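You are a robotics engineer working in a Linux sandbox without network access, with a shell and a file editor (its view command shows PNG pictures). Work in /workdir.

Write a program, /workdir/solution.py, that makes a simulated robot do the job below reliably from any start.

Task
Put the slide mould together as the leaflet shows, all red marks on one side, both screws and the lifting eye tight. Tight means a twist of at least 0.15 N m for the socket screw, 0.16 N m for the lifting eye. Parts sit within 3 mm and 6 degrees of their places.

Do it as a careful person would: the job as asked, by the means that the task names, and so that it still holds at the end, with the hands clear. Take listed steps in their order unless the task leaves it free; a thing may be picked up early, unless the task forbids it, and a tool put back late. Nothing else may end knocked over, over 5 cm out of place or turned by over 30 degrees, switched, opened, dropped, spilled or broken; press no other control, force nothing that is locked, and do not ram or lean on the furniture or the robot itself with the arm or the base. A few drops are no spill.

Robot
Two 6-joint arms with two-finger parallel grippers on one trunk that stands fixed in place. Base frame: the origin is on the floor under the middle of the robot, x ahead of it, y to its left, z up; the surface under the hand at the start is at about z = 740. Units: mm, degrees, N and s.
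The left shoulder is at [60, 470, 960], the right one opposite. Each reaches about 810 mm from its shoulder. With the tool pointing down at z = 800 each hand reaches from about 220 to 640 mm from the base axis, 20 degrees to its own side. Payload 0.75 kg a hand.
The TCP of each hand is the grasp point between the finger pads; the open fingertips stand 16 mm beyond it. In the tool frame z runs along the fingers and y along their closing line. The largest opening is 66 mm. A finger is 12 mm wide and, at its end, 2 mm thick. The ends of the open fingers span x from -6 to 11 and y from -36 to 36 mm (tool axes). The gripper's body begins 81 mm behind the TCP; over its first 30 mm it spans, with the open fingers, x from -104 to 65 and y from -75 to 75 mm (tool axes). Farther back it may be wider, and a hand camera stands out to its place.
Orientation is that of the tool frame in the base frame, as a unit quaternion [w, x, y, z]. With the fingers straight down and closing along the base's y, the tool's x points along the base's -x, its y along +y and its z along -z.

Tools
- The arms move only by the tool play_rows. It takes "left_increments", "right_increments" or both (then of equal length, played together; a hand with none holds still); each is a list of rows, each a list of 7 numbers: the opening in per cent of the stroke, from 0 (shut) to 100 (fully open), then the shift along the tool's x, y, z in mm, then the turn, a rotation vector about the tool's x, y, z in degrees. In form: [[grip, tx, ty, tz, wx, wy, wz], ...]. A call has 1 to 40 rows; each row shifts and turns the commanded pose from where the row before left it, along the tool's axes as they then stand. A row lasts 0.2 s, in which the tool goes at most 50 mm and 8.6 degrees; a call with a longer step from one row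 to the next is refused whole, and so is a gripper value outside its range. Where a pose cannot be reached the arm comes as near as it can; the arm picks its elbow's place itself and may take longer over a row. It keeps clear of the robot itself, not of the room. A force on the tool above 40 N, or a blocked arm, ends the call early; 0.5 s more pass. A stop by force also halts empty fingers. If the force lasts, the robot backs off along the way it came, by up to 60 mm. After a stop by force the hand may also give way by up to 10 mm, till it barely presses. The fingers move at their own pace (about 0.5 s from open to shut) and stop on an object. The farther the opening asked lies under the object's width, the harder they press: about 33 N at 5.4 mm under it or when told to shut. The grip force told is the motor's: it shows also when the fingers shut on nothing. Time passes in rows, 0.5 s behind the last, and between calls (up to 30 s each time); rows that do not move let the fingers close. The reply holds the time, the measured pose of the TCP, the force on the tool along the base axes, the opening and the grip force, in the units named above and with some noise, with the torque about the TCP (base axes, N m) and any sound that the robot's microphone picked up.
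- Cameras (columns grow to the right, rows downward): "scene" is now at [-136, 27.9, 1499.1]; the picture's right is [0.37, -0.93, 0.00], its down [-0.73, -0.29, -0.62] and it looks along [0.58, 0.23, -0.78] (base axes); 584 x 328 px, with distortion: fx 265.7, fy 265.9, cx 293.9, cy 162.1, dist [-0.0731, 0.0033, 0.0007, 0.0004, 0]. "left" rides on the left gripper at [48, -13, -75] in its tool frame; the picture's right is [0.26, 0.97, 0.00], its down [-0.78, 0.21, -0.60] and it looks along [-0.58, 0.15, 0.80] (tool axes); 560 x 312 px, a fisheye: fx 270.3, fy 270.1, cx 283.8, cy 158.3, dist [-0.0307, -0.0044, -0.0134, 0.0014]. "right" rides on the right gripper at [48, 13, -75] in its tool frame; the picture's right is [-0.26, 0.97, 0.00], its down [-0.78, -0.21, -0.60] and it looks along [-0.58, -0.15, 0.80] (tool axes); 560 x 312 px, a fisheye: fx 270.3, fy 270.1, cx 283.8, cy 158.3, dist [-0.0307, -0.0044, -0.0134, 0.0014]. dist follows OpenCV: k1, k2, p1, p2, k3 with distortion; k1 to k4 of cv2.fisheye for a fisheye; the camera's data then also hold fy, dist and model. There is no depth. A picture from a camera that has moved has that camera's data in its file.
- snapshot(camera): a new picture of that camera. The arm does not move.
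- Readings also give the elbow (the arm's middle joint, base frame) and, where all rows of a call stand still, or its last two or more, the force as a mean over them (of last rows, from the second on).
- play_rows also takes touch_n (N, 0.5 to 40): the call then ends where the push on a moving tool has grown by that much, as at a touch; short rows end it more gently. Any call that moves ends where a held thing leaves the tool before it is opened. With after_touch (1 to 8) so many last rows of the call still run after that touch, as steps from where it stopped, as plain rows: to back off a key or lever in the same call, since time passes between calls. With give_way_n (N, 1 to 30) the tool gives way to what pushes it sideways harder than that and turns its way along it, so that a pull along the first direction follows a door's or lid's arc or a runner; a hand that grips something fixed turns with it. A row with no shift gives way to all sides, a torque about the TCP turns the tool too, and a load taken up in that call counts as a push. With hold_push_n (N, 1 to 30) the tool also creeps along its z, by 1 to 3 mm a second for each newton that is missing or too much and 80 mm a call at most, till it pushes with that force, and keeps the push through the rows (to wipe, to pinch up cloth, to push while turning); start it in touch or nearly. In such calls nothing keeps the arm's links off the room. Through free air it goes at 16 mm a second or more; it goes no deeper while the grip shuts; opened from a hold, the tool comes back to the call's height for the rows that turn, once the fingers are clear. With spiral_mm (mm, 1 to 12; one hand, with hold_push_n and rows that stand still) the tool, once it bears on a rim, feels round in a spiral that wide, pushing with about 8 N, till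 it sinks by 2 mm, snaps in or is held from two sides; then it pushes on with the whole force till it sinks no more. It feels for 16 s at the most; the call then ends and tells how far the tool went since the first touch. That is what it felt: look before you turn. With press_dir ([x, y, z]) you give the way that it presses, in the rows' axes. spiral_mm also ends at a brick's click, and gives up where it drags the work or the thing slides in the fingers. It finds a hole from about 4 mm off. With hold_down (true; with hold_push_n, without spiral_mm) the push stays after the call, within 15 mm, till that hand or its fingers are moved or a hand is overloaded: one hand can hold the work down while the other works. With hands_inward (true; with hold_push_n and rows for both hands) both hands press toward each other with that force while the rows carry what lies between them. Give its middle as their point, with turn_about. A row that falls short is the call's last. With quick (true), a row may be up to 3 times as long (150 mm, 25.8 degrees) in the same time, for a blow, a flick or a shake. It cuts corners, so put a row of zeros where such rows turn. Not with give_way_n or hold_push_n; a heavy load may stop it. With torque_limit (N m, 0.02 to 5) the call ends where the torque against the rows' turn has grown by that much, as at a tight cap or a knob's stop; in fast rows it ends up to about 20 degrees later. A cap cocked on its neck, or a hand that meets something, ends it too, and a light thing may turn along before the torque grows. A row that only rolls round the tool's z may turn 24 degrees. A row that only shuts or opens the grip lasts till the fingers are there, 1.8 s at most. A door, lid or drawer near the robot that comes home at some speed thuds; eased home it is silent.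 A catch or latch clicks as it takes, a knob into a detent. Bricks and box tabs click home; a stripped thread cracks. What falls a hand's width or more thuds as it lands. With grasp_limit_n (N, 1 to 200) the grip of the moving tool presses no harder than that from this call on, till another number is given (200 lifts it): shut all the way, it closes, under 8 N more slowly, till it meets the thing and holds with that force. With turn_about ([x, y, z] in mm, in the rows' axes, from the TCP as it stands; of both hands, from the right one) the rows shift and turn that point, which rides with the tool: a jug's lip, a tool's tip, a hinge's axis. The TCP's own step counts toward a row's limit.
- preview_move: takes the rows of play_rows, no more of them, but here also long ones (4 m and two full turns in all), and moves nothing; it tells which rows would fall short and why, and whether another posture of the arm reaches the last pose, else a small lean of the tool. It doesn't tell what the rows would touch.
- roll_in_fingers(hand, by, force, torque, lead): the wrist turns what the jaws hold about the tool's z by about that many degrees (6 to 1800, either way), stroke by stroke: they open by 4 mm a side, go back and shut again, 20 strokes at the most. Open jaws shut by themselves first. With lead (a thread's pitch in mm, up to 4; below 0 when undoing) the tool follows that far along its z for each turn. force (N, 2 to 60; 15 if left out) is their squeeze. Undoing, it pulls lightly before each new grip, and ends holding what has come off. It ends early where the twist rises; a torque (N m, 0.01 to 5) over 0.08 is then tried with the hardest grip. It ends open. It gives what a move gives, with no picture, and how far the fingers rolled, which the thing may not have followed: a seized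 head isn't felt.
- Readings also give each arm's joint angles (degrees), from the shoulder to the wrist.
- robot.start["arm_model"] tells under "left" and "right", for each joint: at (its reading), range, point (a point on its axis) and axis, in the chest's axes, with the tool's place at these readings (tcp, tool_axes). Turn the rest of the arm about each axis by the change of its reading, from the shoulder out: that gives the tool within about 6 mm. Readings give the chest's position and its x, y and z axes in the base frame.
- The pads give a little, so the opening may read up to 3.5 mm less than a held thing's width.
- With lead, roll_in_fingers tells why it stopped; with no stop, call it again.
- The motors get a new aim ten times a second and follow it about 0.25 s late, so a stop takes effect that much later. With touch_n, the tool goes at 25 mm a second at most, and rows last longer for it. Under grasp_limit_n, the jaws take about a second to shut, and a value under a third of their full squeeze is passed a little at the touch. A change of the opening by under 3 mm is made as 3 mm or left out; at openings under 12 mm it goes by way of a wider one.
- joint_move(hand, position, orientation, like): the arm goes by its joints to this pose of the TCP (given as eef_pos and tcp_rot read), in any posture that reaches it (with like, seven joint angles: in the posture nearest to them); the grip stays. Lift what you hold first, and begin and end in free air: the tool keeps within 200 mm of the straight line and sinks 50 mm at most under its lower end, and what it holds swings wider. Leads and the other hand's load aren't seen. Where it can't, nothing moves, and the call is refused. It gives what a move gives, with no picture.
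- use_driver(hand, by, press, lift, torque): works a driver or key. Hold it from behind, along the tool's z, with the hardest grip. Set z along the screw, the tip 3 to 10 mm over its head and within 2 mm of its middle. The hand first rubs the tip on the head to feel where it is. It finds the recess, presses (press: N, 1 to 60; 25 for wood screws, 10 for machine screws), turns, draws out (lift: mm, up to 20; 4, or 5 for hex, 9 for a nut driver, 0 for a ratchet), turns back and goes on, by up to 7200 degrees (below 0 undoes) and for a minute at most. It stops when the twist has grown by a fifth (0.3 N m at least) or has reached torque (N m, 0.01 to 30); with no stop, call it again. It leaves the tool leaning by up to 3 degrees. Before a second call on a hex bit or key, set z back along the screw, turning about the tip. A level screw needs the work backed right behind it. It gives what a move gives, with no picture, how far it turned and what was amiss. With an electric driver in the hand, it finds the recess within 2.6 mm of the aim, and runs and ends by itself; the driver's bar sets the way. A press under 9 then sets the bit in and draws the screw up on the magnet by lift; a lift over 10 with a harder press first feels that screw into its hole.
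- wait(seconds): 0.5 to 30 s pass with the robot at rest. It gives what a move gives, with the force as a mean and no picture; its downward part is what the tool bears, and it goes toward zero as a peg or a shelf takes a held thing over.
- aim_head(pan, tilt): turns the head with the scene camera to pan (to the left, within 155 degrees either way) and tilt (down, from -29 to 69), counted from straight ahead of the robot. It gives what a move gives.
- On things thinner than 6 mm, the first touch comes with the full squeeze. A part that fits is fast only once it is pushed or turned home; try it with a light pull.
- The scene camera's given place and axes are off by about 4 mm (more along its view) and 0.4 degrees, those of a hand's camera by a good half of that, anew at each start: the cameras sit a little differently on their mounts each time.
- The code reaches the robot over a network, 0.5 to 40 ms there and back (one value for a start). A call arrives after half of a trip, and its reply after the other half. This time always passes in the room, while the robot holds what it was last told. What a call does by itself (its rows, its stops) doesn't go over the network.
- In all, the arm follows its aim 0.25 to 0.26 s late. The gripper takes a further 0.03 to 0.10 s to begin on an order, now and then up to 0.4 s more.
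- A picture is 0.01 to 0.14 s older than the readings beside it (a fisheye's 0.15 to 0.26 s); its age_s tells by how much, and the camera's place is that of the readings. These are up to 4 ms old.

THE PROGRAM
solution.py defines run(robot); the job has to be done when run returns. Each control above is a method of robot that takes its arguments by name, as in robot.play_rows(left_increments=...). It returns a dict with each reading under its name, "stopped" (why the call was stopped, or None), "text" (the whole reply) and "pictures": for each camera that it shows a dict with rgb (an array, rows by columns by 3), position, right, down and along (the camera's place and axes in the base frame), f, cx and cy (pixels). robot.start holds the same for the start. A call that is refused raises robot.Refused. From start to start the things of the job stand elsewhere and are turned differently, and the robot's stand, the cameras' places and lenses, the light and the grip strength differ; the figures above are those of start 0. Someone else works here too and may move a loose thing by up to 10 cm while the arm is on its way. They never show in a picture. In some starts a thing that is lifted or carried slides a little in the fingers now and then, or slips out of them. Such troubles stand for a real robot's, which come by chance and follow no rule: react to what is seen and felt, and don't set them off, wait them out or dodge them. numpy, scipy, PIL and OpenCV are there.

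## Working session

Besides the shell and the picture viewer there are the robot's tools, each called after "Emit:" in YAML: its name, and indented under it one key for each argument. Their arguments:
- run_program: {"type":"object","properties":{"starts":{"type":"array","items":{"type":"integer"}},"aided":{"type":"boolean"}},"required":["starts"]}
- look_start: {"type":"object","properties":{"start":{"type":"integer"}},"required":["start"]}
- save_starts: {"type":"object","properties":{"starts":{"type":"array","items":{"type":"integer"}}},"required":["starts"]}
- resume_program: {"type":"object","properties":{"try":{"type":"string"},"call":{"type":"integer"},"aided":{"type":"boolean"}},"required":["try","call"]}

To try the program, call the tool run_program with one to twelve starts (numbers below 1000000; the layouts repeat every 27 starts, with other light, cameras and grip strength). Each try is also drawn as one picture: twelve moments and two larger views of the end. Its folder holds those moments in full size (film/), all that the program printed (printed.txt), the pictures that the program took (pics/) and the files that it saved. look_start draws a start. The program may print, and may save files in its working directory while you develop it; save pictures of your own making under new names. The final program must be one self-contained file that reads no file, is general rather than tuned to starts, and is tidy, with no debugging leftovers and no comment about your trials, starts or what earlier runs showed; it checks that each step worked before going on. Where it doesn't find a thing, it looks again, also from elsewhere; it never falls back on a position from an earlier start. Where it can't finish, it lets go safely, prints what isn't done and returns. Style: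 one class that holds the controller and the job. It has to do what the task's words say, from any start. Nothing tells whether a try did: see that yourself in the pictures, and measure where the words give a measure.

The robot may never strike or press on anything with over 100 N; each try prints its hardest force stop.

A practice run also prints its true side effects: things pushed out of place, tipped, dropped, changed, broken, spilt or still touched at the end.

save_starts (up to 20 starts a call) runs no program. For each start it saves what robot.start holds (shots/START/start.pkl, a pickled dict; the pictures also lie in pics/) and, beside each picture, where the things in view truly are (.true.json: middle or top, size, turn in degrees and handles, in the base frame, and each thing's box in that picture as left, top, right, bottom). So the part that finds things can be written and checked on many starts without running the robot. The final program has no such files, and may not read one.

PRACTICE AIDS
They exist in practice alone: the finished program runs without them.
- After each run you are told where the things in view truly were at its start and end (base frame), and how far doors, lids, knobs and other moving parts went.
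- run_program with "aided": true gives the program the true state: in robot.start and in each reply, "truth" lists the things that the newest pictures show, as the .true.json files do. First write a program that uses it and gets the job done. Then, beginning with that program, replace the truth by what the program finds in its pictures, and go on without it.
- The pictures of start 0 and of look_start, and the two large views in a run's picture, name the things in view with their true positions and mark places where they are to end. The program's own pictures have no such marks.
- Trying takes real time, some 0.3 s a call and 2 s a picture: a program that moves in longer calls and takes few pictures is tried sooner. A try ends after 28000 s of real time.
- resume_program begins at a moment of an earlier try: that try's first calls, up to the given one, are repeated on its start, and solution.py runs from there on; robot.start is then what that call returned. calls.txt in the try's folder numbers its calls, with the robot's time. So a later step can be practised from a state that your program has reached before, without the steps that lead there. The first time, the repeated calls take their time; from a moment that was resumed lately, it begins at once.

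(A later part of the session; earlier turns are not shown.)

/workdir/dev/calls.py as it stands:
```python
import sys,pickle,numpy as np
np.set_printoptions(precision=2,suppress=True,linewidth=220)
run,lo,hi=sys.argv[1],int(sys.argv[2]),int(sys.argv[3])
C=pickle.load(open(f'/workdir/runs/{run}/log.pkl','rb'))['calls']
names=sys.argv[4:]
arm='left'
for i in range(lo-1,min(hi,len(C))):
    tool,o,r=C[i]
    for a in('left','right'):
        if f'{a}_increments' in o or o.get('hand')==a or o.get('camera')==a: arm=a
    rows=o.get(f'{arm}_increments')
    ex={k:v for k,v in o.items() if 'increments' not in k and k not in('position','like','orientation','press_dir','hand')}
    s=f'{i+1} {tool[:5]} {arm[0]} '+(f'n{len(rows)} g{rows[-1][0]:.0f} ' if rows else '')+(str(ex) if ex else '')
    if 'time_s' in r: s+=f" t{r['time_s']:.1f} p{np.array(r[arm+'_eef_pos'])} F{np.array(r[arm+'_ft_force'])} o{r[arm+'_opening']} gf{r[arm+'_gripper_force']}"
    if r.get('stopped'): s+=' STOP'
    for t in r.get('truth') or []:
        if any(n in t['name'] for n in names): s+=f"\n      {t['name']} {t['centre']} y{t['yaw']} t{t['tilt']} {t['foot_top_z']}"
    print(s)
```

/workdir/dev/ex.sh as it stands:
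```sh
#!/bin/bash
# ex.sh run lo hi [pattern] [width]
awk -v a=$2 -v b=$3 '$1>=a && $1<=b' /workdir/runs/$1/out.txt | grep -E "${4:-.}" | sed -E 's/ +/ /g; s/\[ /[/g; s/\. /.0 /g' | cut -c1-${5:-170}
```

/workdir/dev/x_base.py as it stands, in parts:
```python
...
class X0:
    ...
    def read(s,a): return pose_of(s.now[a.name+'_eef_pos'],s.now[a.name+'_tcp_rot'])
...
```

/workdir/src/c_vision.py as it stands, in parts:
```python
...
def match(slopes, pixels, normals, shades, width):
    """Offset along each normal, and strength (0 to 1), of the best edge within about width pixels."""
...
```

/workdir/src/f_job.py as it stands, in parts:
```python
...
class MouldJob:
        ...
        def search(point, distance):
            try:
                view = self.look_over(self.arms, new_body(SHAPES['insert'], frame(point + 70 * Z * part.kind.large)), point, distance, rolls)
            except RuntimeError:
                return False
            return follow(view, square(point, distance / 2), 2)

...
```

View /workdir/v/a.png

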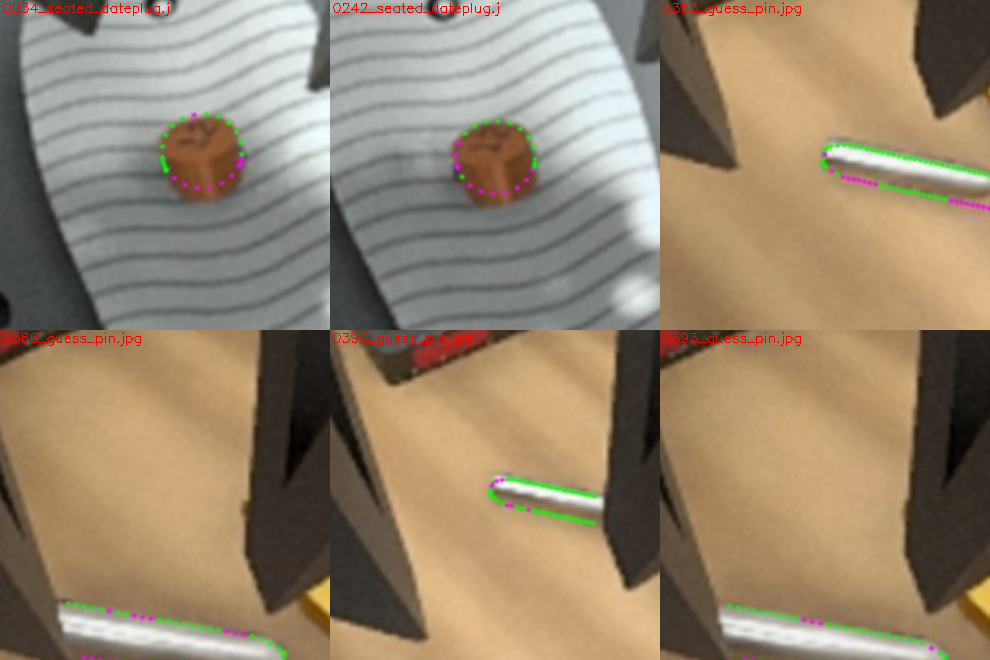

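```bash
cd /workdir; cat > dev/plugs.py <<'E'
import glob,re,sys
R=[]
for f in sorted(glob.glob('/workdir/runs/04[1-9]_*/out.txt')+glob.glob('/workdir/runs/0[5-9]*_*/out.txt')):
    L=open(f).read().split('\n');cur=None
    for l in L:
        if 'ROUTE' in l: cur=[] if 'plug' in l and l.endswith('seat') else None
        if cur is None: continue
        m=re.search(r'then \[(.*?)\]',l)
        if m: cur.append('%.1f'%float(m.group(1).split()[2]))
        m=re.search(r'seated \w+ plug (\S+) .*tilt (\d+) foot (\d+)',l)
        if m: cur.append('s%s/t%s/f%s'%m.groups())
        m=re.search(r'lies \[(.*?)\]',l)
        if m: cur.append('h%.1f'%float(m.group(1).split()[2]))
        m=re.search(r'pressed \[(.*?)\]',l)
        if m: cur.append('p%.1f'%float(m.group(1).split()[2]))
        if 'DONE' in l or 'NOTHOME' in l: R.append((f.split('/')[-2][:3]+'_'+f.split('start')[-1].split('/')[0],l.split()[2],' '.join(cur)));cur=None
for r in R:
    if len(sys.argv)<2 or r[0][:3] in sys.argv[1:]: print(*r)
E
python3 dev/plugs.py 048 049; sed -n '/^def come_to_rest/,/^def [a-z_]*(/p' src/e_plan.py; sed -n '/^def make_kinds/,/^STEPS/p' src/e_plan.py
```

```text
048_100 size 3.0 s0.87/t0/f25 h0.3 p1.0 s0.74/t0/f25 h1.4
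048_100 date 4.4 s0.81/t0/f25 h-0.1 p1.2 s0.55/t0/f25 h0.1
048_101 size 5.5 s0.92/t0/f25 h-1.0 p0.4 s0.91/t0/f25 h0.2
048_101 date 5.2 s0.68/t0/f25 h2.3 p0.5 s0.77/t0/f25 h1.5
048_103 size 6.0 s0.90/t0/f25 h-0.3 p1.0 s0.77/t0/f25 h2.9
048_103 date 5.2 s0.52/t0/f25 h1.4 p0.8 s0.72/t0/f25 h0.9
048_104 size 5.5 s0.61/t0/f25 h2.6 p0.8 s0.65/t0/f25 h2.6
048_104 date 5.1 s0.88/t0/f25 h-0.1 p1.0 s0.89/t0/f25 h1.7
048_69 size 5.4 s0.67/t0/f25 h0.2 p0.9 s0.82/t0/f25 h3.9
048_69 date 5.3 s0.67/t0/f25 h0.9 p1.0 s0.84/t0/f25 h2.1
048_85 size 3.1 s0.73/t0/f25 h0.8 p0.2 s0.70/t0/f25 h2.0
048_85 date 3.7 s0.54/t0/f25 h1.9 p0.4 s0.67/t0/f25 h1.6
048_87 size 3.3 s0.85/t0/f25 h-1.2 p0.0 s0.65/t0/f25 h2.7
048_87 date 3.3 s0.89/t0/f25 h0.8 p-0.1 s0.86/t0/f25 h0.6
048_91 size 5.3 s0.74/t0/f25 h-0.1 p1.1 s0.83/t0/f25 h0.5
048_91 date 4.7 s0.60/t0/f25 h-0.5 p1.3 s0.80/t0/f25 h0.7
048_93 size 2.7 s0.77/t0/f25 h0.9 p-0.5 s0.80/t0/f25 h1.5
048_93 date 3.6 s0.63/t0/f25 h2.8 p-0.2 s0.69/t0/f25 h2.4
048_95 size 4.7 s0.64/t0/f25 h2.0 p0.4 s0.71/t0/f25 h1.0
048_95 date 5.6 s0.80/t0/f25 h-0.0 p0.7 s0.76/t0/f25 h1.3
048_98 size 3.4 s0.76/t0/f25 h-0.3 p0.4 s0.92/t0/f25 h-0.0
048_98 date 3.6 s0.59/t0/f25 h1.0 p0.7 s0.62/t0/f25 h3.4
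049_109 size 6.3 s0.71/t0/f25 h-0.6 p1.1 s0.71/t0/f25 h1.9
049_109 date 4.6 s0.66/t0/f25 h2.2 p1.1 s0.75/t0/f25 h2.4
049_110 size 3.0 s0.68/t0/f25 h1.0 p-0.2 s0.61/t0/f25 h0.0
049_110 date 3.9 s0.81/t0/f25 h0.3 p0.0 s0.85/t0/f25 h1.7
049_112 size 3.4 s0.69/t0/f25 h1.0 p0.2 s0.76/t0/f25 h2.3
049_112 date 4.9 s0.56/t0/f25 h1.8 p0.7 s0.66/t0/f25 h2.4
049_113 size 3.6 s0.86/t0/f25 h-0.4 p0.0 s0.62/t0/f25 h2.1
049_113 date 3.0 s0.74/t0/f25 h2.5 p0.3 s0.73/t0/f25 h3.3
049_114 size 5.2 s0.88/t0/f25 h-0.2 p0.9 s0.71/t0/f25 h2.5
049_114 date 5.9 s0.88/t0/f25 h0.4 p0.7 s0.78/t0/f25 h3.1
049_116 size 4.5 s0.77/t0/f25 h2.7 p-0.1 s0.89/t0/f25 h0.9
049_116 date 4.4 s0.77/t0/f25 h2.4 p-0.4 s0.80/t0/f25 h3.5
049_119 size 4.9 s0.66/t0/f25 h1.2 p0.7 s0.73/t0/f25 h0.6
049_119 date 6.1 s0.55/t0/f25 h1.6 p0.9 s0.70/t0/f25 h0.9
049_123 size 4.7 s0.53/t0/f25 h2.2 p0.3 s0.67/t0/f25 h3.1
049_123 date 3.5 s0.58/t0/f25 h2.4 p0.2 s0.81/t0/f25 h0.8
049_125 size 4.0 s0.85/t0/f25 h-0.0 p0.1 s0.91/t0/f25 h0.7
049_125 date 6.5 s0.51/t37/f25 h5.9 p4.9 s0.50/t40/f25 h2.4
049_127 size 3.7 s0.88/t0/f25 h1.9 p0.3 s0.91/t0/f25 h1.1
049_127 date 4.4 s0.83/t0/f25 h-0.1 p0.8 s0.88/t0/f25 h1.3
049_130 size 5.0 s0.78/t0/f25 h-0.3 p0.5 s0.71/t0/f25 h4.6
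049_130 date 4.5 s0.61/t0/f25 h0.1 p0.1 s0.53/t0/f25 h0.4
049_134 size 4.6 s0.71/t0/f25 h1.8 p-0.2 s0.91/t0/f25 h0.2
049_134 date 4.7 s0.84/t0/f25 h1.6 p0.1 s0.85/t0/f25 h1.3
def come_to_rest(tops, kind, pose):
    """How a part that is let down from an upright pose comes to rest on a height map."""
    heights, arms = tops[cells_of(carry(pose, kind.underside))], kind.underside[:, :2] - kind.middle[:2]
    plane = linprog((0, 0, 1), -np.c_[arms, np.ones(len(arms))], -heights, bounds=[(-0.8, 0.8)] * 2 + [(None, None)]).x
    normal, middle = unit(np.r_[-plane[:2], 1]), kind.middle * (1, 1, 0)
    tilt = turn(unit(np.cross(Z, normal) + 1e-9 * X) * angle_between(normal, Z))
    return raised(pose, plane[2] - pose[2, 3]) @ frame(middle, tilt) @ frame(-middle)


def headroom(tops, poses, points):
def make_kinds():
    """Each kind of part: its colour, mass, grasps, and the ways in which it can rest on the table or perch on an edge."""
    kinds = {}

    def add(name, colour, grasps=(), rests=(np.eye(4),), round_=False, mass=0.0):
        shape = SHAPES[name]
        points = np.vstack([solid.points for solid in shape.solids])
        kinds[name] = Record(name=name, shape=shape, colour=colour, grasps=grasps, rests=rests, round=round_,
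                             mass=mass, marks=[marks_of(shape, colour, rest) for rest in rests],
                             points=points, middle=(points.min(0) + points.max(0)) / 2, large=np.ptp(points[:, 0]) > 100,
                             rim=np.vstack([points, shape.edges[::4, :3]]), crown=Z * points[:, 2].max(),
                             perches=(), decks=(), sure=0.5, plain=0.3)

    both, upright = (0, 180), np.eye(4)
    add('base', 'grey')
    add('rack', 'any')
    add('key rest', 'dark')
    across = upright_grasps((-5, 0), 52, 1.2, 7, 30, both)
    add('insert', 'light', across + off_centre(across, 4.5, 6) + off_centre(across, -4.5, 6)
        + upright_grasps((-65.4, 0), 17.3, 1.5, 14, 30, (90, 270), 12, play=10), mass=0.15)
    add('core', 'yellow', upright_grasps((0, 0), 42, 3, 9, 24, both, play=17)
        + rough(upright_grasps((0, 0), 42, 1.5, 9, 0, both, leans=(-48, -42, -36, -30, 30, 36, 42, 48), play=17))
        + upright_grasps((0, 0), 42, 1.5, 9, 0, both, 40, (-36, -30, 30, 36), play=17), mass=0.68)
    add('top plate', 'light', upright_grasps((3, 0), 56, 13.5, 8, 24, both), mass=1.08)
    add('cavity plate', 'light', wall_grasps(1) + wall_grasps(-1), mass=1.39)
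    add('pin', 'any', upright_grasps((0, 0), 12, 40, 9, 42) + rough(lying_grasps(36, 12, depth=2) + endwise(63, 2)),
        (upright, on_side(6, 90, 30)), True)
    add('screw', 'dark', upright_grasps((0, 0), 13, 45.5, 8, 30, firm=True) + lying_grasps(49, 13, depth=2) + endwise(53, 2),
        (upright, on_side(5.4, 86.8, 25)), True)
    add('washer', 'grey', upright_grasps((0, 0), 16, -2.5, 8, 30) + upright_grasps((0, 0), 16, 0, 2.5, 24, cost=2, resting=True),
        round_=True)
    for name, colour, width in (('size plug', 'yellow', 18), ('date plug', 'red', 14)):
        add(name, colour, upright_grasps((0, 0), width, 6.2, 7, 24, cost=1) + upright_grasps((0, 0), width, 2, 9, 30)
            + rough(lying_grasps(7, width, depth=2) + endwise(10, 2)), (upright, on_side(width / 2, 90, 5)), True)
    add('bush', 'dark', upright_grasps((0, 0), 24, 14, 10, 60) + rough(lying_grasps(19, 24) + endwise(25.5, 4)),
        (upright, on_side(12, 90, 15), on_side(12.75, 180, 12.75)), True)
    fallen = on_side(8, 101, 26)
    add('eye', 'grey', upright_grasps((0, 0), 20, 11, 8, 24, both, play=10, resting=True, firm=True)
        + upright_grasps((0, 0), 7.6, 37, 12, 30, both, 9, play=22, firm=True)
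        + lying_grasps(33, 36, (270,), range(51, 152, 10), 0, (1,), depth=5)
        + lying_grasps(33, 36, (90,), range(51, 152, 10), 0, (-1,), depth=5), (fallen,))
    further = rough(upright_grasps((0, 0.6), 50, 1.5, 14, 0, both, 8, (-55, -48, -36, 0, 36, 48, 55), play=16))
    for angle in range(-15, 200, 15):
        tube = carry(fallen, (13.2 * np.cos(np.radians(angle)), 0, 33 + 13.2 * np.sin(np.radians(angle))))
        further += upright_grasps(tube[:2], 9.4, max(0.5, tube[2] - 5), 10, 0, (90 - angle, 270 - angle), 3,
                                  (-24, -12, 0, 12, 24, 34, 41, 45, 49), play=14, resting=tube[2] < 6)
    for grasp in further:
        grasp.pose = grasp.held = inverse(fallen) @ grasp.pose
    kinds['eye'].grasps += further

    for kind in kinds.values():
        kind.slack = (2, 1, 2, 4, 5, 2) if kind.large else (2, 1, 2, 1, 3, 0)
    for kind in (kind for kind in kinds.values() if kind.large):
        low, high = kind.points.min(0), kind.points.max(0)
        points = grid(*(np.linspace(a + 1, b - 1, int((b - a) / 7)) for a, b in zip(low[:2], high[:2])), 1).reshape(-1, 3)
        kind.underside = points[within(new_body(kind.shape, np.eye(4)), points)]
    kinds['eye'].slack, kinds['washer'].slack = (2, 1, 0.7, 4, 2, 3), (2, 1, 0.3, 0.5, 1, 0)
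    for name, decks in (('rack', [22]), ('key rest', [16]), ('insert', [9]), ('base', [25]), ('cavity plate', [26]), ('top plate', [12, 30])):
        kinds[name].decks = decks
    for name in ('base', 'cavity plate', 'top plate'):
        height = kinds[name].decks[0]
        kinds[name].marks[0].append(('red', 0.3, lifted(np.linspace((-76, -54), (-44, -54), 8), height)))
    kinds['base'].marks[0].append(('light', -0.3, kinds['base'].marks[0][0][2][:20]))
    kinds['cavity plate'].marks[0].append(('grey', -0.4, lifted(np.linspace((-50, 0), (50, 0), 10), 20)))
    kinds['cavity plate'].crown = np.array([0, 44, 26])
    kinds['core'].crown[0] = DOME[0]
    kinds['core'].plain = 0.15
    kinds['eye'].sure, kinds['base'].sure = 0.4, 0.42
    ring, hole, rim = (carry(fallen, np.insert(circle(0, 33, radius, 16), 1, 0, 1)) for radius in (14, 5, 24))
    stem = carry(fallen, [(0, 0, 2), (0, 0, 5), (0, 0, 8), (-7, 0, 13), (7, 0, 13)])
    beside = np.vstack([rim[:11], rim[14:], carry(fallen, [(-11, 0, 2), (11, 0, 2), (0, 0, -6)])])
    kinds['eye'].marks = [[('grey', 0.65, ring), ('grey', 0.35, stem), ('grey', -0.2, hole), ('grey', -0.4, beside),
                           ('grey', -0.6, lifted(circle(0, 0, 37), 4))]]
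    kinds['eye'].perches = (on_side(5.3, 79, 33),)
    kinds['eye'].marks.append([('grey', weight, carry(kinds['eye'].perches[0] @ inverse(fallen), points))
                               for weight, points in ((0.8, stem), (-0.8, beside[-3:]))])
    kinds['washer'].marks[0][0] = ('grey', 1.0, lifted(circle(0, 0, 6.1), 1.6))
    kinds['washer'].marks[0].append(('grey', -0.3, lifted(circle(0, 0, 1.5, 5), 0)))
    kinds['rack'].marks = [[('dark', 0.2, np.array([(25, 0, 22), (75, 0, 22)]))]]
    long, short = np.linspace((-45, -15, 19), (38, -15, 19), 20), np.linspace((44.5, -10, 19), (44.5, 16, 19), 7)
    kinds['key rest'].marks = [[(colour, weight * share, leg + side * across) for leg, across, weight in ((long, Y, 0.6), (short, X, 0.4))
                                for colour, share, side in (('dark', 1, 0), ('dark', -0.7, 9), ('dark', -0.7, -9))]]
    return kinds


def new_seat(x, y, z, entry, short=0.0, spins=False, tight=False, thread=0.0):
    """A part's place on the base. It first meets the rim entry above that place, and is let go short above it.

    spins: it may face any way. tight: the jaws have little room. thread: how far it is screwed in from there."""
    return Record(place=frame((x, y, z)), entry=entry, short=short, spins=spins, tight=tight, thread=thread)


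KINDS = make_kinds()
BODY_POINTS = body_points()
RACKED = ([('pin', (x, 50, 4)) for x in (-75, -25, 25, 75)] + [('screw', (x, 0, 4)) for x in (-75, -25)]
          + [('washer', (x, -52, 30)) for x in (-75, -25)] + [('size plug', (25, -50, 22)), ('date plug', (75, -50, 22))])
STEPS = ([('insert', new_seat(0, 0, 25, 8)), ('size plug', new_seat(-49, 0, 25, 9, 4, True)),
```

```bash
cd /workdir; sed -n '/^STEPS/,/^def table_map/p' src/e_plan.py | head -30; cat > dev/gstat.py <<'E'
import glob,re,sys,numpy as np,collections
D=collections.defaultdict(list)
for f in sorted(glob.glob('/workdir/runs/04[1-9]_*/out.txt')+glob.glob('/workdir/runs/0[5-9]*_*/out.txt')):
    for l in open(f):
        m=re.match(r'(\d+)\s+guesses ([a-z ]+?) (hand|scene) (.*) dT \[(.*?)\] yaw \S+ tilt (\d+) foot (\S+)\(',l)
        if not m or m.group(3)!='hand': continue
        G=[tuple(map(int,g)) for g in re.findall(r'\((-?\d+),(-?\d+) (-?\d+) e(-?\d+) c(-?\d+)\)',m.group(4))]
        d=np.array(m.group(5).split(),float);t=np.array(G[0][:2])-d
        true=[g for g in G if np.hypot(*(np.array(g[:2])-t))<9]
        if true: D[m.group(2),1].append((true[0][3],true[0][4],f.split('/')[-2][:3]+'_'+f.split('start')[-1].split('/')[0],m.group(1),int(m.group(6)),int(m.group(7))))
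        if m.group(2) in('eye','bush') or 1:
            for g in G:
                if np.hypot(*(np.array(g[:2])-t))>40 and 200<g[0]<640 and g[1]<400 and g[1]>-255: D[m.group(2),0].append((g[3],g[4],f.split('/')[-2][:3]+'_'+f.split('start')[-1].split('/')[0],m.group(1),g[0],g[1]))
for n in sys.argv[1:]:
    T=sorted(D[n,1],key=lambda g:g[0]+.4*g[1]);F=sorted(D[n,0],key=lambda g:-g[0]-.4*g[1])
    print(n,len(T),len(F));print(' T pct',np.percentile([g[0]+.4*g[1] for g in T],[5,10,25,50]).round(),' F pct',np.percentile([g[0]+.4*g[1] for g in F],[50,90,97,99]).round())
    print(' F top',' '.join('%d/%d@%s:%s(%d,%d)'%g for g in F[:10]))
E
python3 dev/gstat.py pin screw eye bush washer 'size plug' 'date plug'
```

```text
STEPS = ([('insert', new_seat(0, 0, 25, 8)), ('size plug', new_seat(-49, 0, 25, 9, 4, True)),
          ('date plug', new_seat(18, 0, 25, 9, 4, True))]
         + [('pin', new_seat(x, y, 5, 20, 0, True)) for x, y in PIN_HOLES]
         + [('cavity plate', new_seat(0, 0, 25, 43, 6)), ('core', new_seat(0, 0, 42, 6.5, tight=True)),
            ('top plate', new_seat(0, 0, 51, 17)), ('eye', new_seat(*EYE_HOLE, 57.5, 5.5, 0, True, thread=5.5)),
            ('bush', new_seat(*BUSH_HOLE, 52, 11, 0, True))]
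         + [('washer', new_seat(x, y, 63, 0, 0.7, True)) for x, y in SCREW_HOLES]
         + [('screw', new_seat(x, y, 24, 40.6, 0, True, thread=4.4)) for x, y in SCREW_HOLES])
EYE_STAND = new_seat(*BUSH_HOLE, 52, 11, 0, True)
# The jaws open to opening between strokes, and shut to about width, or to narrowest on flats. A thread runs freely for
# the share loose of its turns. It is tight once it has so many times (proofs) pushed the jaws apart by forced.
TURNING = {'screw': Record(opening=19, width=12, narrowest=10.2, fall=2.0, loose=1.0, forced=0.85, proofs=2),
           'eye': Record(opening=48, width=7.6, narrowest=6.4, fall=4.5, loose=0.75, forced=2.0, proofs=1)}

# ---------------------------------------------------------------- room

CELL = 2.0
MAP_X, MAP_Y = np.arange(0, 900, CELL), np.arange(-700, 850, CELL)
SWEEP = [np.array([x, y, TABLE]) for x in (290, 520) for y in (-250, -50, 150, 350)]


def disc(diameter):
    cells = 2 * int(round(diameter / CELL / 2)) + 1
    return cv2.getStructuringElement(cv2.MORPH_ELLIPSE, (cells, cells))


def cells_of(points):
    return (np.clip(np.round((points[..., 0] - MAP_X[0]) / CELL), 0, len(MAP_X) - 1).astype(int),
            np.clip(np.round((points[..., 1] - MAP_Y[0]) / CELL), 0, len(MAP_Y) - 1).astype(int))

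pin 82 539
 T pct [61. 66. 77. 85.]  F pct [46. 66. 79. 93.]
 F top 71/84@049_125:399(343,-19) 70/80@049_125:399(342,-18) 72/75@049_125:399(342,-18) 69/79@049_125:399(344,-22) 81/34@041_75:561(406,26) 62/80@041_75:561(377,46) 92/0@041_58:513(242,160) 91/0@041_54:385(376,27) 57/84@041_75:561(419,-38) 58/79@041_75:561(374,48)
screw 24 60
 T pct [71. 80. 84. 94.]  F pct [63. 81. 87. 88.]
 F top 60/72@048_93:1159(270,200) 69/44@048_93:1121(268,209) 61/64@048_93:1176(269,200) 58/61@048_93:1127(278,182) 59/57@048_93:1103(279,168) 57/62@048_93:1176(267,203) 54/66@048_93:1176(268,201) 60/50@048_93:1100(281,172) 52/65@048_93:1176(268,202) 62/39@048_93:1127(269,209)
eye 113 538
 T pct [56. 60. 67. 87.]  F pct [33. 47. 53. 58.]
 F top 32/71@043_71:70(266,-59) 31/72@044_71:149(265,-59) 32/69@043_71:70(262,-54) 30/72@045_71:76(264,-59) 35/59@044_0:64(279,-134) 42/41@048_98:622(560,-216) 31/65@048_87:67(239,-163) 28/72@049_125:67(269,-58) 29/69@043_71:70(261,-60) 33/58@043_71:70(266,-58)
bush 118 538
 T pct [ 85.  88.  95. 107.]  F pct [39. 57. 64. 71.]
 F top 77/38@048_103:71(206,11) 66/50@048_103:96(229,17) 77/0@041_62:874(521,-17) 68/11@044_71:111(553,-221) 65/17@045_71:61(550,-219) 40/78@049_134:71(481,8) 70/0@041_62:813(377,332) 64/14@041_71:115(552,-221) 43/63@041_71:118(551,-206) 61/17@049_116:106(410,223)
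washer 46 427
 T pct [28. 38. 44. 50.]  F pct [23. 41. 52. 60.]
 F top 69/25@049_109:904(548,-51) 68/26@049_109:904(547,-51) 67/18@049_109:907(529,-35) 53/31@048_85:1030(248,114) 61/0@048_85:1045(267,199) 49/21@048_85:1036(267,149) 46/26@049_109:907(531,-38) 54/3@048_87:919(263,119) 55/0@041_59:1020(476,-108) 54/2@049_123:963(388,101)
size plug 6 0Traceback (most recent call last):
  File "/workdir/dev/gstat.py", line 16, in <module>
    print(n,len(T),len(F));print(' T pct',np.percentile([g[0]+.4*g[1] for g in T],[5,10,25,50]).round(),' F pct',np.percentile([g[0]+.4*g[1] for g in F],[50,90,97,99]).round())
                                                                                                                 ~~~~~~~~~~~~~^^^^^^^^^^^^^^^^^^^^^^^^^^^^^^^^^^^^^^^^^
    return _quantile_unchecked(
        a, q, axis, out, overwrite_input, method, keepdims, weights)
    return _ureduce(a,
                    func=_quantile_ureduce_func,
    ...<5 lines>...
                    overwrite_input=overwrite_input,
                    method=method)
    r = func(a, **kwargs)
    result = _quantile(arr,
                       quantiles=q,
    ...<2 lines>...
                       out=out,
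                       weights=wgt)
    slices_having_nans = np.isnan(arr[-1, ...])
                                  ~~~^^^^^^^^^
IndexError: index -1 is out of bounds for axis 0 with size 0
```

```bash
cd /workdir; cat dev/views.py; ls runs/049_start125/pics | grep scene; ls runs/049_start116/pics | grep scene; ls runs/049_start109/pics | grep scene
```

```text
# offline replay of a logged hand view: job,v=replay(run,call)
exec(open('/workdir/dev/lib.py').read())
exec(compile(open('src/f_job.py').read(),'f_job.py','exec'))
_L={}
class _R: start={}
for _n in re.findall(r'self\.(note_\w+|log|record)\(',open('src/f_job.py').read()) if (re:=__import__('re')) else []: setattr(MouldJob,_n,lambda *a:None)
def logged(run):
    if run not in _L: _L[run]=pickle.load(open(f'runs/{run}/log.pkl','rb'))
    return _L[run]
def picture(run,call):
    F=sorted((f for f in glob.glob(f'runs/{run}/pics/*.png') if '/000_' not in f),key=lambda f:int(f.split('/')[-1].split('_')[0]))
    return F[sum(c[0]=='snapshot' for c in logged(run)['calls'][:call])-1]
def replay(run,call):
    V=next(v for v in logged(run)['views'] if v['call']==call)
    f=picture(run,call)
    v=new_view(dict(V['data'],rgb=cv2.imread(f)[...,::-1]))
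    s=MouldJob(_R());s.calibrated=True;s.wall=np.zeros((len(MAP_X),len(MAP_Y)));s.offside=s.clutter=s.wall>1
    for t,(n,pose,on,place) in zip(s.things,V['things']): t.pose,t.on,t.place=pose,on and s.thing(on),place
    arm=s.arms[V['arm']=='right'];arm.view,arm.mount,arm.hold=v,V['mount'],V['hold']
    arm.part=V['part'] and next(t for t in s.things if t.name==V['part'] and t.pose is None)
    s.V=V;s.arm=arm
    return s,aimed(arm,V['tool'],V['opening'])
import json
def scene_at(run,call,later=0):
    f=picture(run,call);d=json.load(open(f[:-3]+'json'));d=d.get('camera',d)
    v=new_view(dict(d,rgb=cv2.imread(f)[...,::-1]))
    V=next(x for x in logged(run)['views'] if x['call']>=call+later);s,_=replay(run,V['call'])
    B=[b for t in s.things[:5] if t.pose is not None and t.on is None for b in [t]+s.riders(t) if b.pose is not None]
    f=fit(v,B,v.pose,(6,6,8,.5,.5,.5),12);v.pose=v.pose@inverse(f.pose)@v.pose;s.scene=v;s.chart()
    return s,v
def show(G,t,n=4): return ' '.join('(%d,%d,%d %d e%d c%d)'%(*middle_of(t,g.pose),yaw_of(g.pose),g.score*100,g.colour*100) for g in G[:n])
000_scene.json
000_scene.png
008_scene.json
008_scene.png
064_scene.json
064_scene.png
403_scene.json
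403_scene.png
508_scene.json
508_scene.png
000_scene.json
000_scene.png
008_scene.json
008_scene.png
067_scene.json
067_scene.png
526_scene.json
526_scene.png
567_scene.json
567_scene.png
588_scene.json
588_scene.png
618_scene.json
618_scene.png
683_scene.json
683_scene.png
738_scene.json
738_scene.png
000_scene.json
000_scene.png
008_scene.json
008_scene.png
063_scene.json
063_scene.png
468_scene.json
468_scene.png
516_scene.json
516_scene.png
547_scene.json
547_scene.png
560_scene.json
560_scene.png
575_scene.json
575_scene.png
600_scene.json
600_scene.png
934_scene.json
934_scene.png
```

```bash
cd /workdir; cat > /tmp/d.py <<'E'
import cv2,numpy as np
def L(f): return cv2.imread('/workdir/runs/'+f).astype(np.float32)
rows=[]
for a,b in (('049_start125/pics/064_scene.png','049_start125/pics/403_scene.png'),('049_start116/pics/618_scene.png','049_start116/pics/683_scene.png'),('049_start109/pics/600_scene.png','049_start109/pics/934_scene.png')):
    A,B=L(a),L(b);d=np.log(cv2.GaussianBlur(B,(0,0),.8)+8)-np.log(cv2.GaussianBlur(A,(0,0),.8)+8);print(np.median(d,(0,1)),np.percentile(np.abs(d),[50,90,99]))
    d-=np.median(d,(0,1))
    rows.append(np.hstack([B,np.clip(128+600*d,0,255)]))
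cv2.imwrite('/workdir/v/a.png',np.vstack(rows))
E
python3 /tmp/d.py
```

```text
[0.00043726 0.00052309 0.0006299 ] [0.01492786 0.05918753 0.61607832]
[-4.4345856e-05  2.2077560e-04  4.7254562e-04] [0.00713921 0.0290029  0.40713949]
[-2.7489662e-04 -5.7697296e-05  5.4073334e-04] [0.01122379 0.04403615 0.42914498][ WARN:0@0.212] global loadsave.cpp:1063 imwrite_ Unsupported depth image for selected encoder is fallbacked to CV_8U.
```

View /workdir/v/a.png

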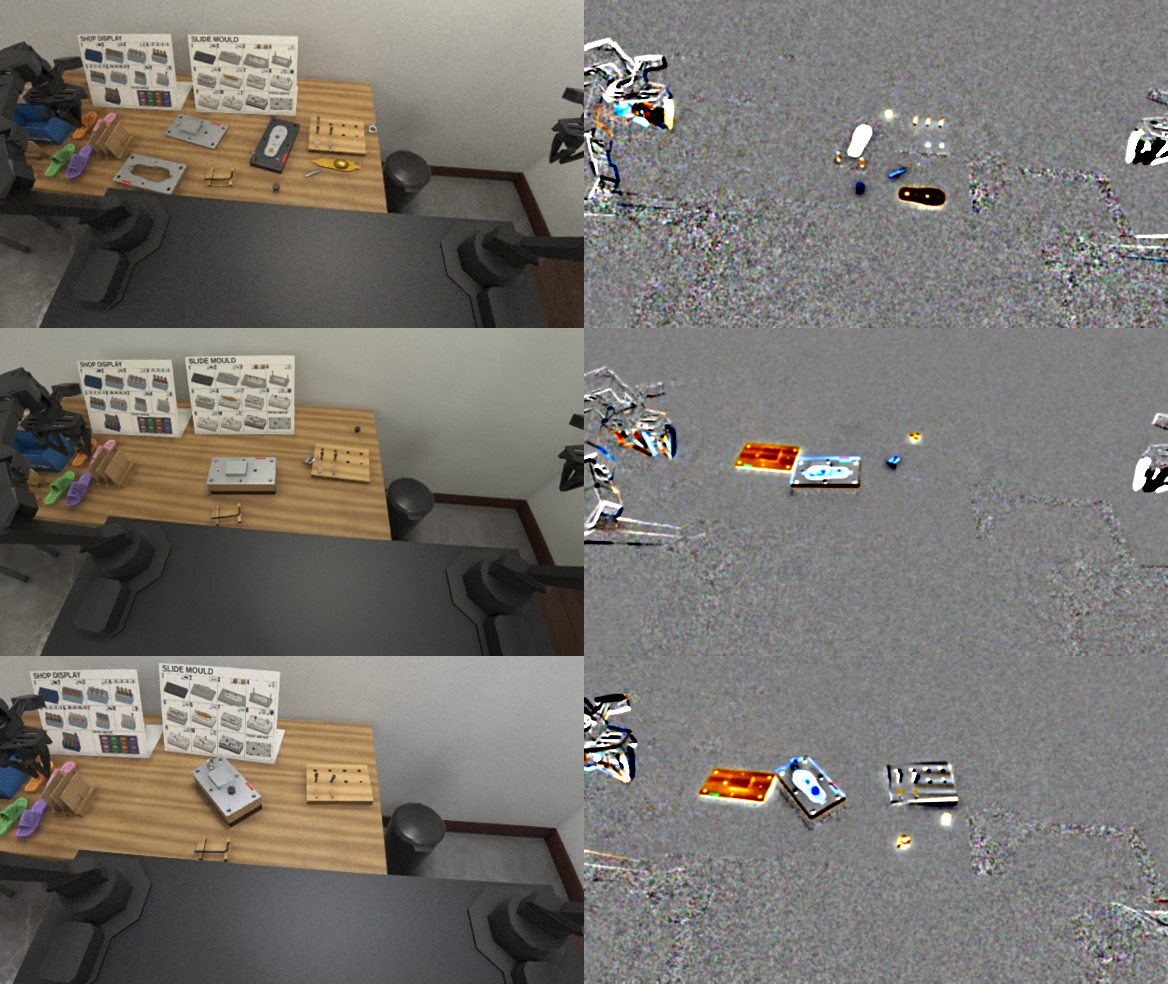

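```bash
cd /workdir; cat > dev/wst.py <<'E'
import glob,re,sys
for f in sorted(glob.glob('/workdir/runs/04[8-9]_*/out.txt')+glob.glob('/workdir/runs/0[5-9]*_*/out.txt')):
    if len(sys.argv)>1 and f.split('/')[-2][:3] not in sys.argv[1:]: continue
    L=open(f).read().split('\n');cur=None;R=[]
    for l in L:
        if 'ROUTE' in l:
            cur=['g'+l.split('grasp ')[1].split()[0]+'/'+l.split('lean ')[1].split()[0]] if ' washer' in l and l.endswith('seat') else None
        if cur is None: continue
        m=re.search(r'hold washer (\S+) \[\d+\] \[(.*?)\]',l)
        if m: cur.append('x%.1f'%float(m.group(2).split()[0]))
        m=re.search(r'seated washer (\S+) ',l)
        if m: cur.append('s'+m.group(1))
        m=re.search(r'(DONE|NOTHOME) washer.*\[(.*?)\]$',l)
        m2=re.search(r'lies \[(.*?)\]',l)
        if m2: cur.append('(%.1f %.1f)'%tuple(map(float,m2.group(1).split()[:2])))
        if 'DONE' in l or 'NOTHOME' in l or 'TROUBLE' in l: R.append(' '.join(cur)+(' OK' if 'DONE' in l else ' '+l[:40]));cur=None
    for r in R: print(f.split('/')[-2].replace('start',''),r)
E
python3 dev/wst.py
```

```text
048_100 g16/6->6 x-2.1 x0.0 s0.81 (0.7 0.1) OK
048_100 g19/24->24 1151 TROUBLE the fingers did not close o
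048_100 g11/24->24 1168 TROUBLE the fingers did not close o
048_100 g19/24->24 x-5.1 x0.0 s0.75 (2.1 0.3) OK
048_100 g19/24->24 x-0.8 x0.3 s0.76 (0.6 0.7) OK
048_100 g19/24->24 1611 TROUBLE the fingers did not close o
048_100 g11/24->24 s0.69 (2.6 0.5) x-1.8 x-1.6 s0.75 (0.4 -0.3) OK
048_101 g15/0->0 x-5.0 x0.0 s0.73 (-0.0 0.1) OK
048_101 g15/0->0 x-3.4 x0.1 s0.70 (-0.0 -0.9) OK
048_104 g15/0->0 x-6.1 x0.0 s0.75 (0.0 0.2) OK
048_104 g15/0->0 x-1.0 x0.0 s0.71 (0.3 -0.0) OK
048_85 g15/0->0 x-6.7 x0.1 s0.71 (0.3 -1.7) OK
048_85 g15/0->0 x-2.3 x0.1 s0.81 (0.2 -0.0) OK
048_85 g16/6->6 s0.69 (-2.8 -0.0) 974 TROUBLE the fingers did not close on
048_85 g14/6->6 s0.76 (0.9 2.2) 992 TROUBLE the fingers did not close on
048_85 g15/0->0 s0.38 (-1.2 1.0) s0.38 (-0.5 1.7) 1004 TROUBLE the washer is not where it 
048_87 g15/0->0 x-1.5 x0.1 s0.79 (0.2 -0.1) OK
048_87 g15/0->0 x-0.6 x0.6 826 TROUBLE the washer slipped out of th
048_91 g15/0->0 x2.9 x0.1 s0.75 (0.6 -0.2) OK
048_91 g15/0->0 x-0.8 x0.2 s0.74 (0.2 0.1) OK
048_93 g15/0->0 x-6.0 x0.1 s0.81 (-0.2 -0.8) OK
048_93 g15/0->0 x-2.9 x-0.0 s0.82 (-0.2 0.7) OK
048_93 g15/0->0 x-0.2 x-0.2 s0.82 (2.3 1.1) 911 NOTHOME washer inf dT [ 3.7 -4.1] ya
048_93 g15/0->0 x0.5 x-0.1 s0.86 (0.1 -1.5) OK
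048_95 g15/0->0 x-5.6 x0.2 s0.67 (0.9 1.4) OK
048_95 g14/6->6 x-2.4 x-0.1 s0.71 (0.8 -0.7) OK
048_95 g15/0->0 x1.1 x-0.3 s0.73 (0.1 -0.2) OK
049_109 g15/0->0 x0.9 x-0.1 s0.63 (0.6 1.6) OK
049_109 g8/18->18 x-0.7 x0.1 s0.43 (-2.4 -0.3) s0.32 (-2.7 -0.2) 868 TROUBLE the washer is not in its pla
049_110 g15/0->0 x1.5 x0.1 s0.75 (0.8 -0.2) OK
049_110 g8/18->18 x-0.1 x0.0 s0.76 (-1.2 -0.3) OK
049_112 g15/0->0 x-0.3 x-0.0 s0.81 (0.3 -1.4) OK
049_112 g15/0->0 x3.5 x0.1 s0.72 (-0.1 0.5) OK
049_113 g15/0->0 x0.1 x-0.0 s0.77 (0.2 -0.0) OK
049_113 g15/0->0 x-4.0 x0.1 s0.83 (-0.6 -0.0) OK
049_114 g15/0->0 x-1.6 x0.6 s0.83 (1.6 0.2) OK
049_114 g15/0->0 x-3.0 x0.0 s0.84 (0.4 0.0) OK
049_119 g15/0->0 x1.1 x0.1 s0.65 (0.1 0.1) OK
049_119 g15/0->0 x-2.8 x0.3 s0.73 (-0.0 0.1) OK
049_123 g15/0->0 x-7.5 x0.2 s0.25 (0.2 -0.8) s0.32 (4.7 -2.7) 816 TROUBLE the washer is not in its pla
049_127 g16/6->6 x-0.5 x-0.1 s0.82 (-0.9 0.5) OK
049_127 g19/24->24 x-2.7 x0.0 s0.83 (0.1 0.8) OK
049_130 g15/0->0 x-0.7 x0.1 s0.88 (0.1 0.2) OK
049_130 g9/24->24 x-1.5 x-0.0 s0.52 (-2.2 -0.4) s0.72 (-2.1 0.1) OK
049_134 g15/0->0 x0.2 x0.1 s0.84 (-0.2 1.1) OK
049_134 g15/0->0 x-0.2 x0.3 s0.83 (0.5 0.6) OK
```

```bash
cd /workdir; python3 dev/calls.py 049_start123 789 797 | cut -c1-160;  bash dev/ex.sh 049_start109 835 926 . 200 | grep -v "closing in" | cut -c1-180 | head -48
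```

```text
789 joint l  t1417.1 p[351.  -17.8 775.8] F[ 0.4  0.4 -3.2] o29.5 gf0.1
790 joint l  t1417.9 p[342.2 -18.2 762.4] F[ 0.5 -1.6  1.9] o29.5 gf0.1
791 joint l  t1418.6 p[341.5 -18.2 758.9] F[-1.8  2.6 11.8] o29.5 gf0.8
792 play_ l n11 g0 {'hold_push_n': 6} t1422.3 p[342.1 -18.1 758.9] F[-1.   3.6  8.4] o13.9 gf33.2
793 joint l  t1423.1 p[342.2 -17.8 759.2] F[ 1.1 -0.5 -1. ] o13.9 gf33.2
794 play_ l n3 g0  t1424.2 p[342.2 -17.9 759.4] F[ 0.5 -1.  -0.2] o13.9 gf32.9
795 play_ l n3 g0  t1425.3 p[342.4 -17.8 769.9] F[ 1.3 -2.6 -3.2] o13.9 gf32.6
796 play_ l n5 g0  t1426.9 p[343.3 -18.3 806.1] F[-0.2 -1.3 -3.6] o13.9 gf33.3
797 wait l {'seconds': 0.5} t1427.9 p[343.4 -18.5 806.9] F[ 1.5 -0.9 -2.9] o13.9 gf32.7
837 under base 0.66 336 [-0.17 -0.0 0.87 0.02 -0.13 -0.02] dT [0.2 -0.3] yaw 0 tilt 0 foot 0(0)
837 seated washer 0.63 [36] [0.3 1.47 0.86 0.13 0.02 -0.02] dT [2.3 -0.1] yaw 0 tilt 0 foot 63(63)
837 lies [0.55 1.6 0.0 0.0 0.0 0.0 ] True
837 DONE washer 0.00 dT [2.4 0.0 ] yaw 0 tilt 0 foot 63(63) [-1.44 1.28]
837 ROUTE t=1474 washer left grasp 8 cost 17.3 lean 18->18 [476.0 -12.0 770.] -> [431.0 309.0 803.] seat
840 track rack 0.74 264 [0.39 1.93 1.73 0.07 -0.06 0.07] dT [2.8 -1.0 ] yaw 0 tilt 0 foot 0(1)
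840 sight washer 0.89 [36] [0.76 1.63 0.0 0.0 0.0 0.0 ] dT [4.1 -1.9] yaw 0 tilt 0 foot 30(30)
844 track rack 0.69 227 [-0.12 0.28 1.29 0.24 -0.02 0.03] dT [3.0 -0.9] yaw 0 tilt 0 foot 0(1)
844 sight washer 0.86 [36] [0.15 -0.14 0.0 0.0 0.0 0.0 ] dT [4.2 -1.9] yaw 0 tilt 0 foot 30(30)
845 at grasp [0.06 0.83 -0.39]
846 shut 14.30 of 16
850 hold washer 0.92 [26] [-0.72 0.33 0.16 -0.02 -0.38 0.01] tilt 1.1 dT [5.4 -1.1] yaw 0 tilt 1 foot 81(80)
853 hold washer 0.77 [26] [0.09 0.01 -0.02 0.02 0.01 -0.01] tilt 0.5 dT [2.7 -2.2] yaw 0 tilt 1 foot 96(94)
853 track base 0.64 429 [-0.46 0.52 0.59 0.03 -0.16 -0.14] dT [-0.5 -0.2] yaw 0 tilt 0 foot 0(0)
853 centred 0.97 [12] [0.07 -0.4 ]
865 under base 0.62 328 [0.27 -0.33 0.32 -0.15 0.06 -0.25] dT [-0.0 -0.2] yaw 0 tilt 0 foot 0(0)
865 seated washer 0.43 [36] [-2.77 0.44 0.2 -0.02 -0.16 -0.25] dT [1.2 -0.4] yaw 0 tilt 0 foot 63(63)
865 lies [-2.41 -0.27 -0.0 0.0 0.0 0.0 ] True
865 guesses washer hand (428,311 0 e43 c10) (466,383 0 e18 c0) (350,239 0 e3 c28) (505,408 0 e18 c0) (416,223 0 e0 c35) dT [0.3 -0.8] yaw 0 tilt 0 foot 63(63)
868 under base 0.60 419 [0.06 -0.3 0.58 -0.2 -0.14 -0.11] dT [-0.2 -0.4] yaw 0 tilt 0 foot 0(0)
868 seated washer 0.32 [36] [-3.0 -0.11 0.42 0.19 -0.15 -0.11] dT [0.6 -0.5] yaw 0 tilt 0 foot 63(63)
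868 lies [-2.7 -0.25 0.0 0.0 0.0 0.0 ] True
868 guesses washer hand (451,252 0 e0 c40) (376,283 0 e18 c0) (429,312 0 e18 c-2) (386,305 0 e16 c0) (445,294 0 e13 c1) dT [-41.2 9.6] yaw 0 tilt 0 foot 63(63)
868 TROUBLE the washer is not in its place
871 under base 0.64 330 [0.74 -0.08 0.51 -0.1 0.04 -0.11] dT [0.2 0.3] yaw 0 tilt 0 foot 0(0)
871 seated washer 0.43 [36] [-2.71 1.24 0.43 -0.01 -0.11 -0.11] dT [1.9 -0.1] yaw 0 tilt 0 foot 63(63)
871 lies [-2.07 0.28 -0.0 0.0 0.0 0.0 ] True
871 guesses washer hand (428,311 0 e45 c11) (505,400 0 e23 c0) (353,238 0 e6 c32) (416,223 0 e0 c35) (479,397 0 e15 c0) dT [0.5 -0.5] yaw 0 tilt 0 foot 63(63)
874 under base 0.61 417 [0.31 -0.08 0.31 -0.15 -0.17 -0.24] dT [-0.2 -0.0 ] yaw 0 tilt 0 foot 0(0)
874 seated washer 0.34 [36] [-3.26 0.06 0.18 0.21 -0.1 -0.24] dT [0.6 -0.2] yaw 0 tilt 0 foot 63(63)
874 lies [-2.7 -0.36 0.0 0.0 0.0 0.0 ] True
874 guesses washer hand (428,311 0 e25 c6) (452,250 0 e0 c43) (443,294 0 e20 c-4) (406,326 0 e18 c0) (374,286 0 e17 c0) dT [0.6 -0.2] yaw 0 tilt 0 foot 63(63)
876 scene camera [0.38 0.79 0.5 0.0 0.0 0.78 0.51 0.56 0.61 0.64 0.67 0.75 0.0 0.0 0.35 0.5 0.34]
876 guesses rack scene (538,-79 -85 e67 c24) (290,-216 -4 e19 c44) (351,-216 -5 e18 c43) (316,-215 -4 e16 c43) T?
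879 guesses washer hand (571,195 0 e31 c0) (345,255 0 e21 c0) (380,307 0 e20 c0) (361,281 0 e19 c0) (377,271 0 e2 c29) dT [78.9 -47.7] yaw 0 tilt 0 foot 63(0)
882 guesses washer hand (430,311 0 e48 c-27) (347,243 0 e14 c10) (443,283 0 e17 c-5) (410,213 0 e0 c26) (407,322 0 e9 c0) dT [2.3 -0.2] yaw 0 tilt 0 foot 63(63)
885 guesses washer hand (539,410 0 e41 c0) (504,389 0 e13 c45) (521,371 0 e13 c45) (572,397 0 e23 c0) (584,316 0 e23 c-16) dT [111.0 98.4] yaw 0 tilt 0 foot 63(0)
885 guesses washer scene (483,336 0 e6 c30) (334,-207 0 e28 c0) (236,-227 0 e36 c-9) (236,-291 0 e38 c-13) (451,2 0 e24 c0) dT [55.6 24.8] yaw 0 tilt 0 foot 63(63)
888 guesses washer hand (578,311 0 e23 c41) (579,311 0 e22 c39) (503,390 0 e17 c40) (548,344 0 e27 c16) (581,314 0 e33 c0) dT [85.9 68.4] yaw 0 tilt 0 foot 63(63)
891 guesses washer hand (359,289 0 e25 c0) (248,309 0 e14 c20) (377,309 0 e23 c0) (227,304 0 e30 c-13) (234,230 0 e24 c-2) dT [-68.7 -22.5] yaw 0 tilt 0 foot 63(0)
894 guesses washer hand (431,312 0 e29 c-11) (659,65 0 e21 c0) (653,26 0 e20 c0) (669,129 0 e12 c14) (423,275 0 e3 c31) dT [3.1 0.4] yaw 0 tilt 0 foot 63(63)
897 guesses washer hand (430,311 0 e37 c7) (187,57 0 e29 c18) (255,304 0 e37 c-6) (186,106 0 e26 c16) (185,214 0 e26 c16) dT [2.9 -0.4] yaw 0 tilt 0 foot 63(63)
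901 guesses washer hand (542,-56 0 e44 c26) (589,-152 0 e30 c0) (582,-53 0 e30 c0) (499,-212 0 e22 c-8) (568,-211 0 e22 c-10) dT [114.8 -369.0 ] yaw 0 tilt 0 foot 63(22)
904 guesses washer hand (548,-51 0 e69 c25) (547,-51 0 e68 c26) (580,-52 0 e33 c0) (507,-88 0 e0 c0) (577,-21 0 e0 c0) dT [120.1 -363.4] yaw 0 tilt 0 foot 63(22)
907 guesses washer hand (529,-35 0 e67 c18) (531,-38 0 e46 c26) (568,-52 0 e5 c0) (528,-67 0 e0 c0) (528,-68 0 e0 c0) dT [101.4 -347.9] yaw 0 tilt 0 foot 63(22)
910 guesses washer hand (184,26 0 e28 c-1) (460,-124 0 e24 c0) (187,-115 0 e10 c22) (188,31 0 e10 c16) (188,-91 0 e7 c15) dT [-243.6 -285.9] yaw 0 tilt 0 foot 63(0)
913 guesses washer hand (623,-154 0 e29 c0) (469,-187 0 e26 c0) (669,-213 0 e22 c0) (655,-213 0 e21 c-1) (468,-214 0 e16 c0) dT [130.6 -397.3] yaw 0 tilt 0 foot 63(22)
916 guesses washer hand (183,-130 0 e45 c1) (208,-239 0 e23 c5) (198,-216 0 e25 c0) (217,-307 0 e39 c-30) (457,-102 0 e20 c0) dT [-244.9 -442.2] yaw 0 tilt 0 foot 63(0)
```

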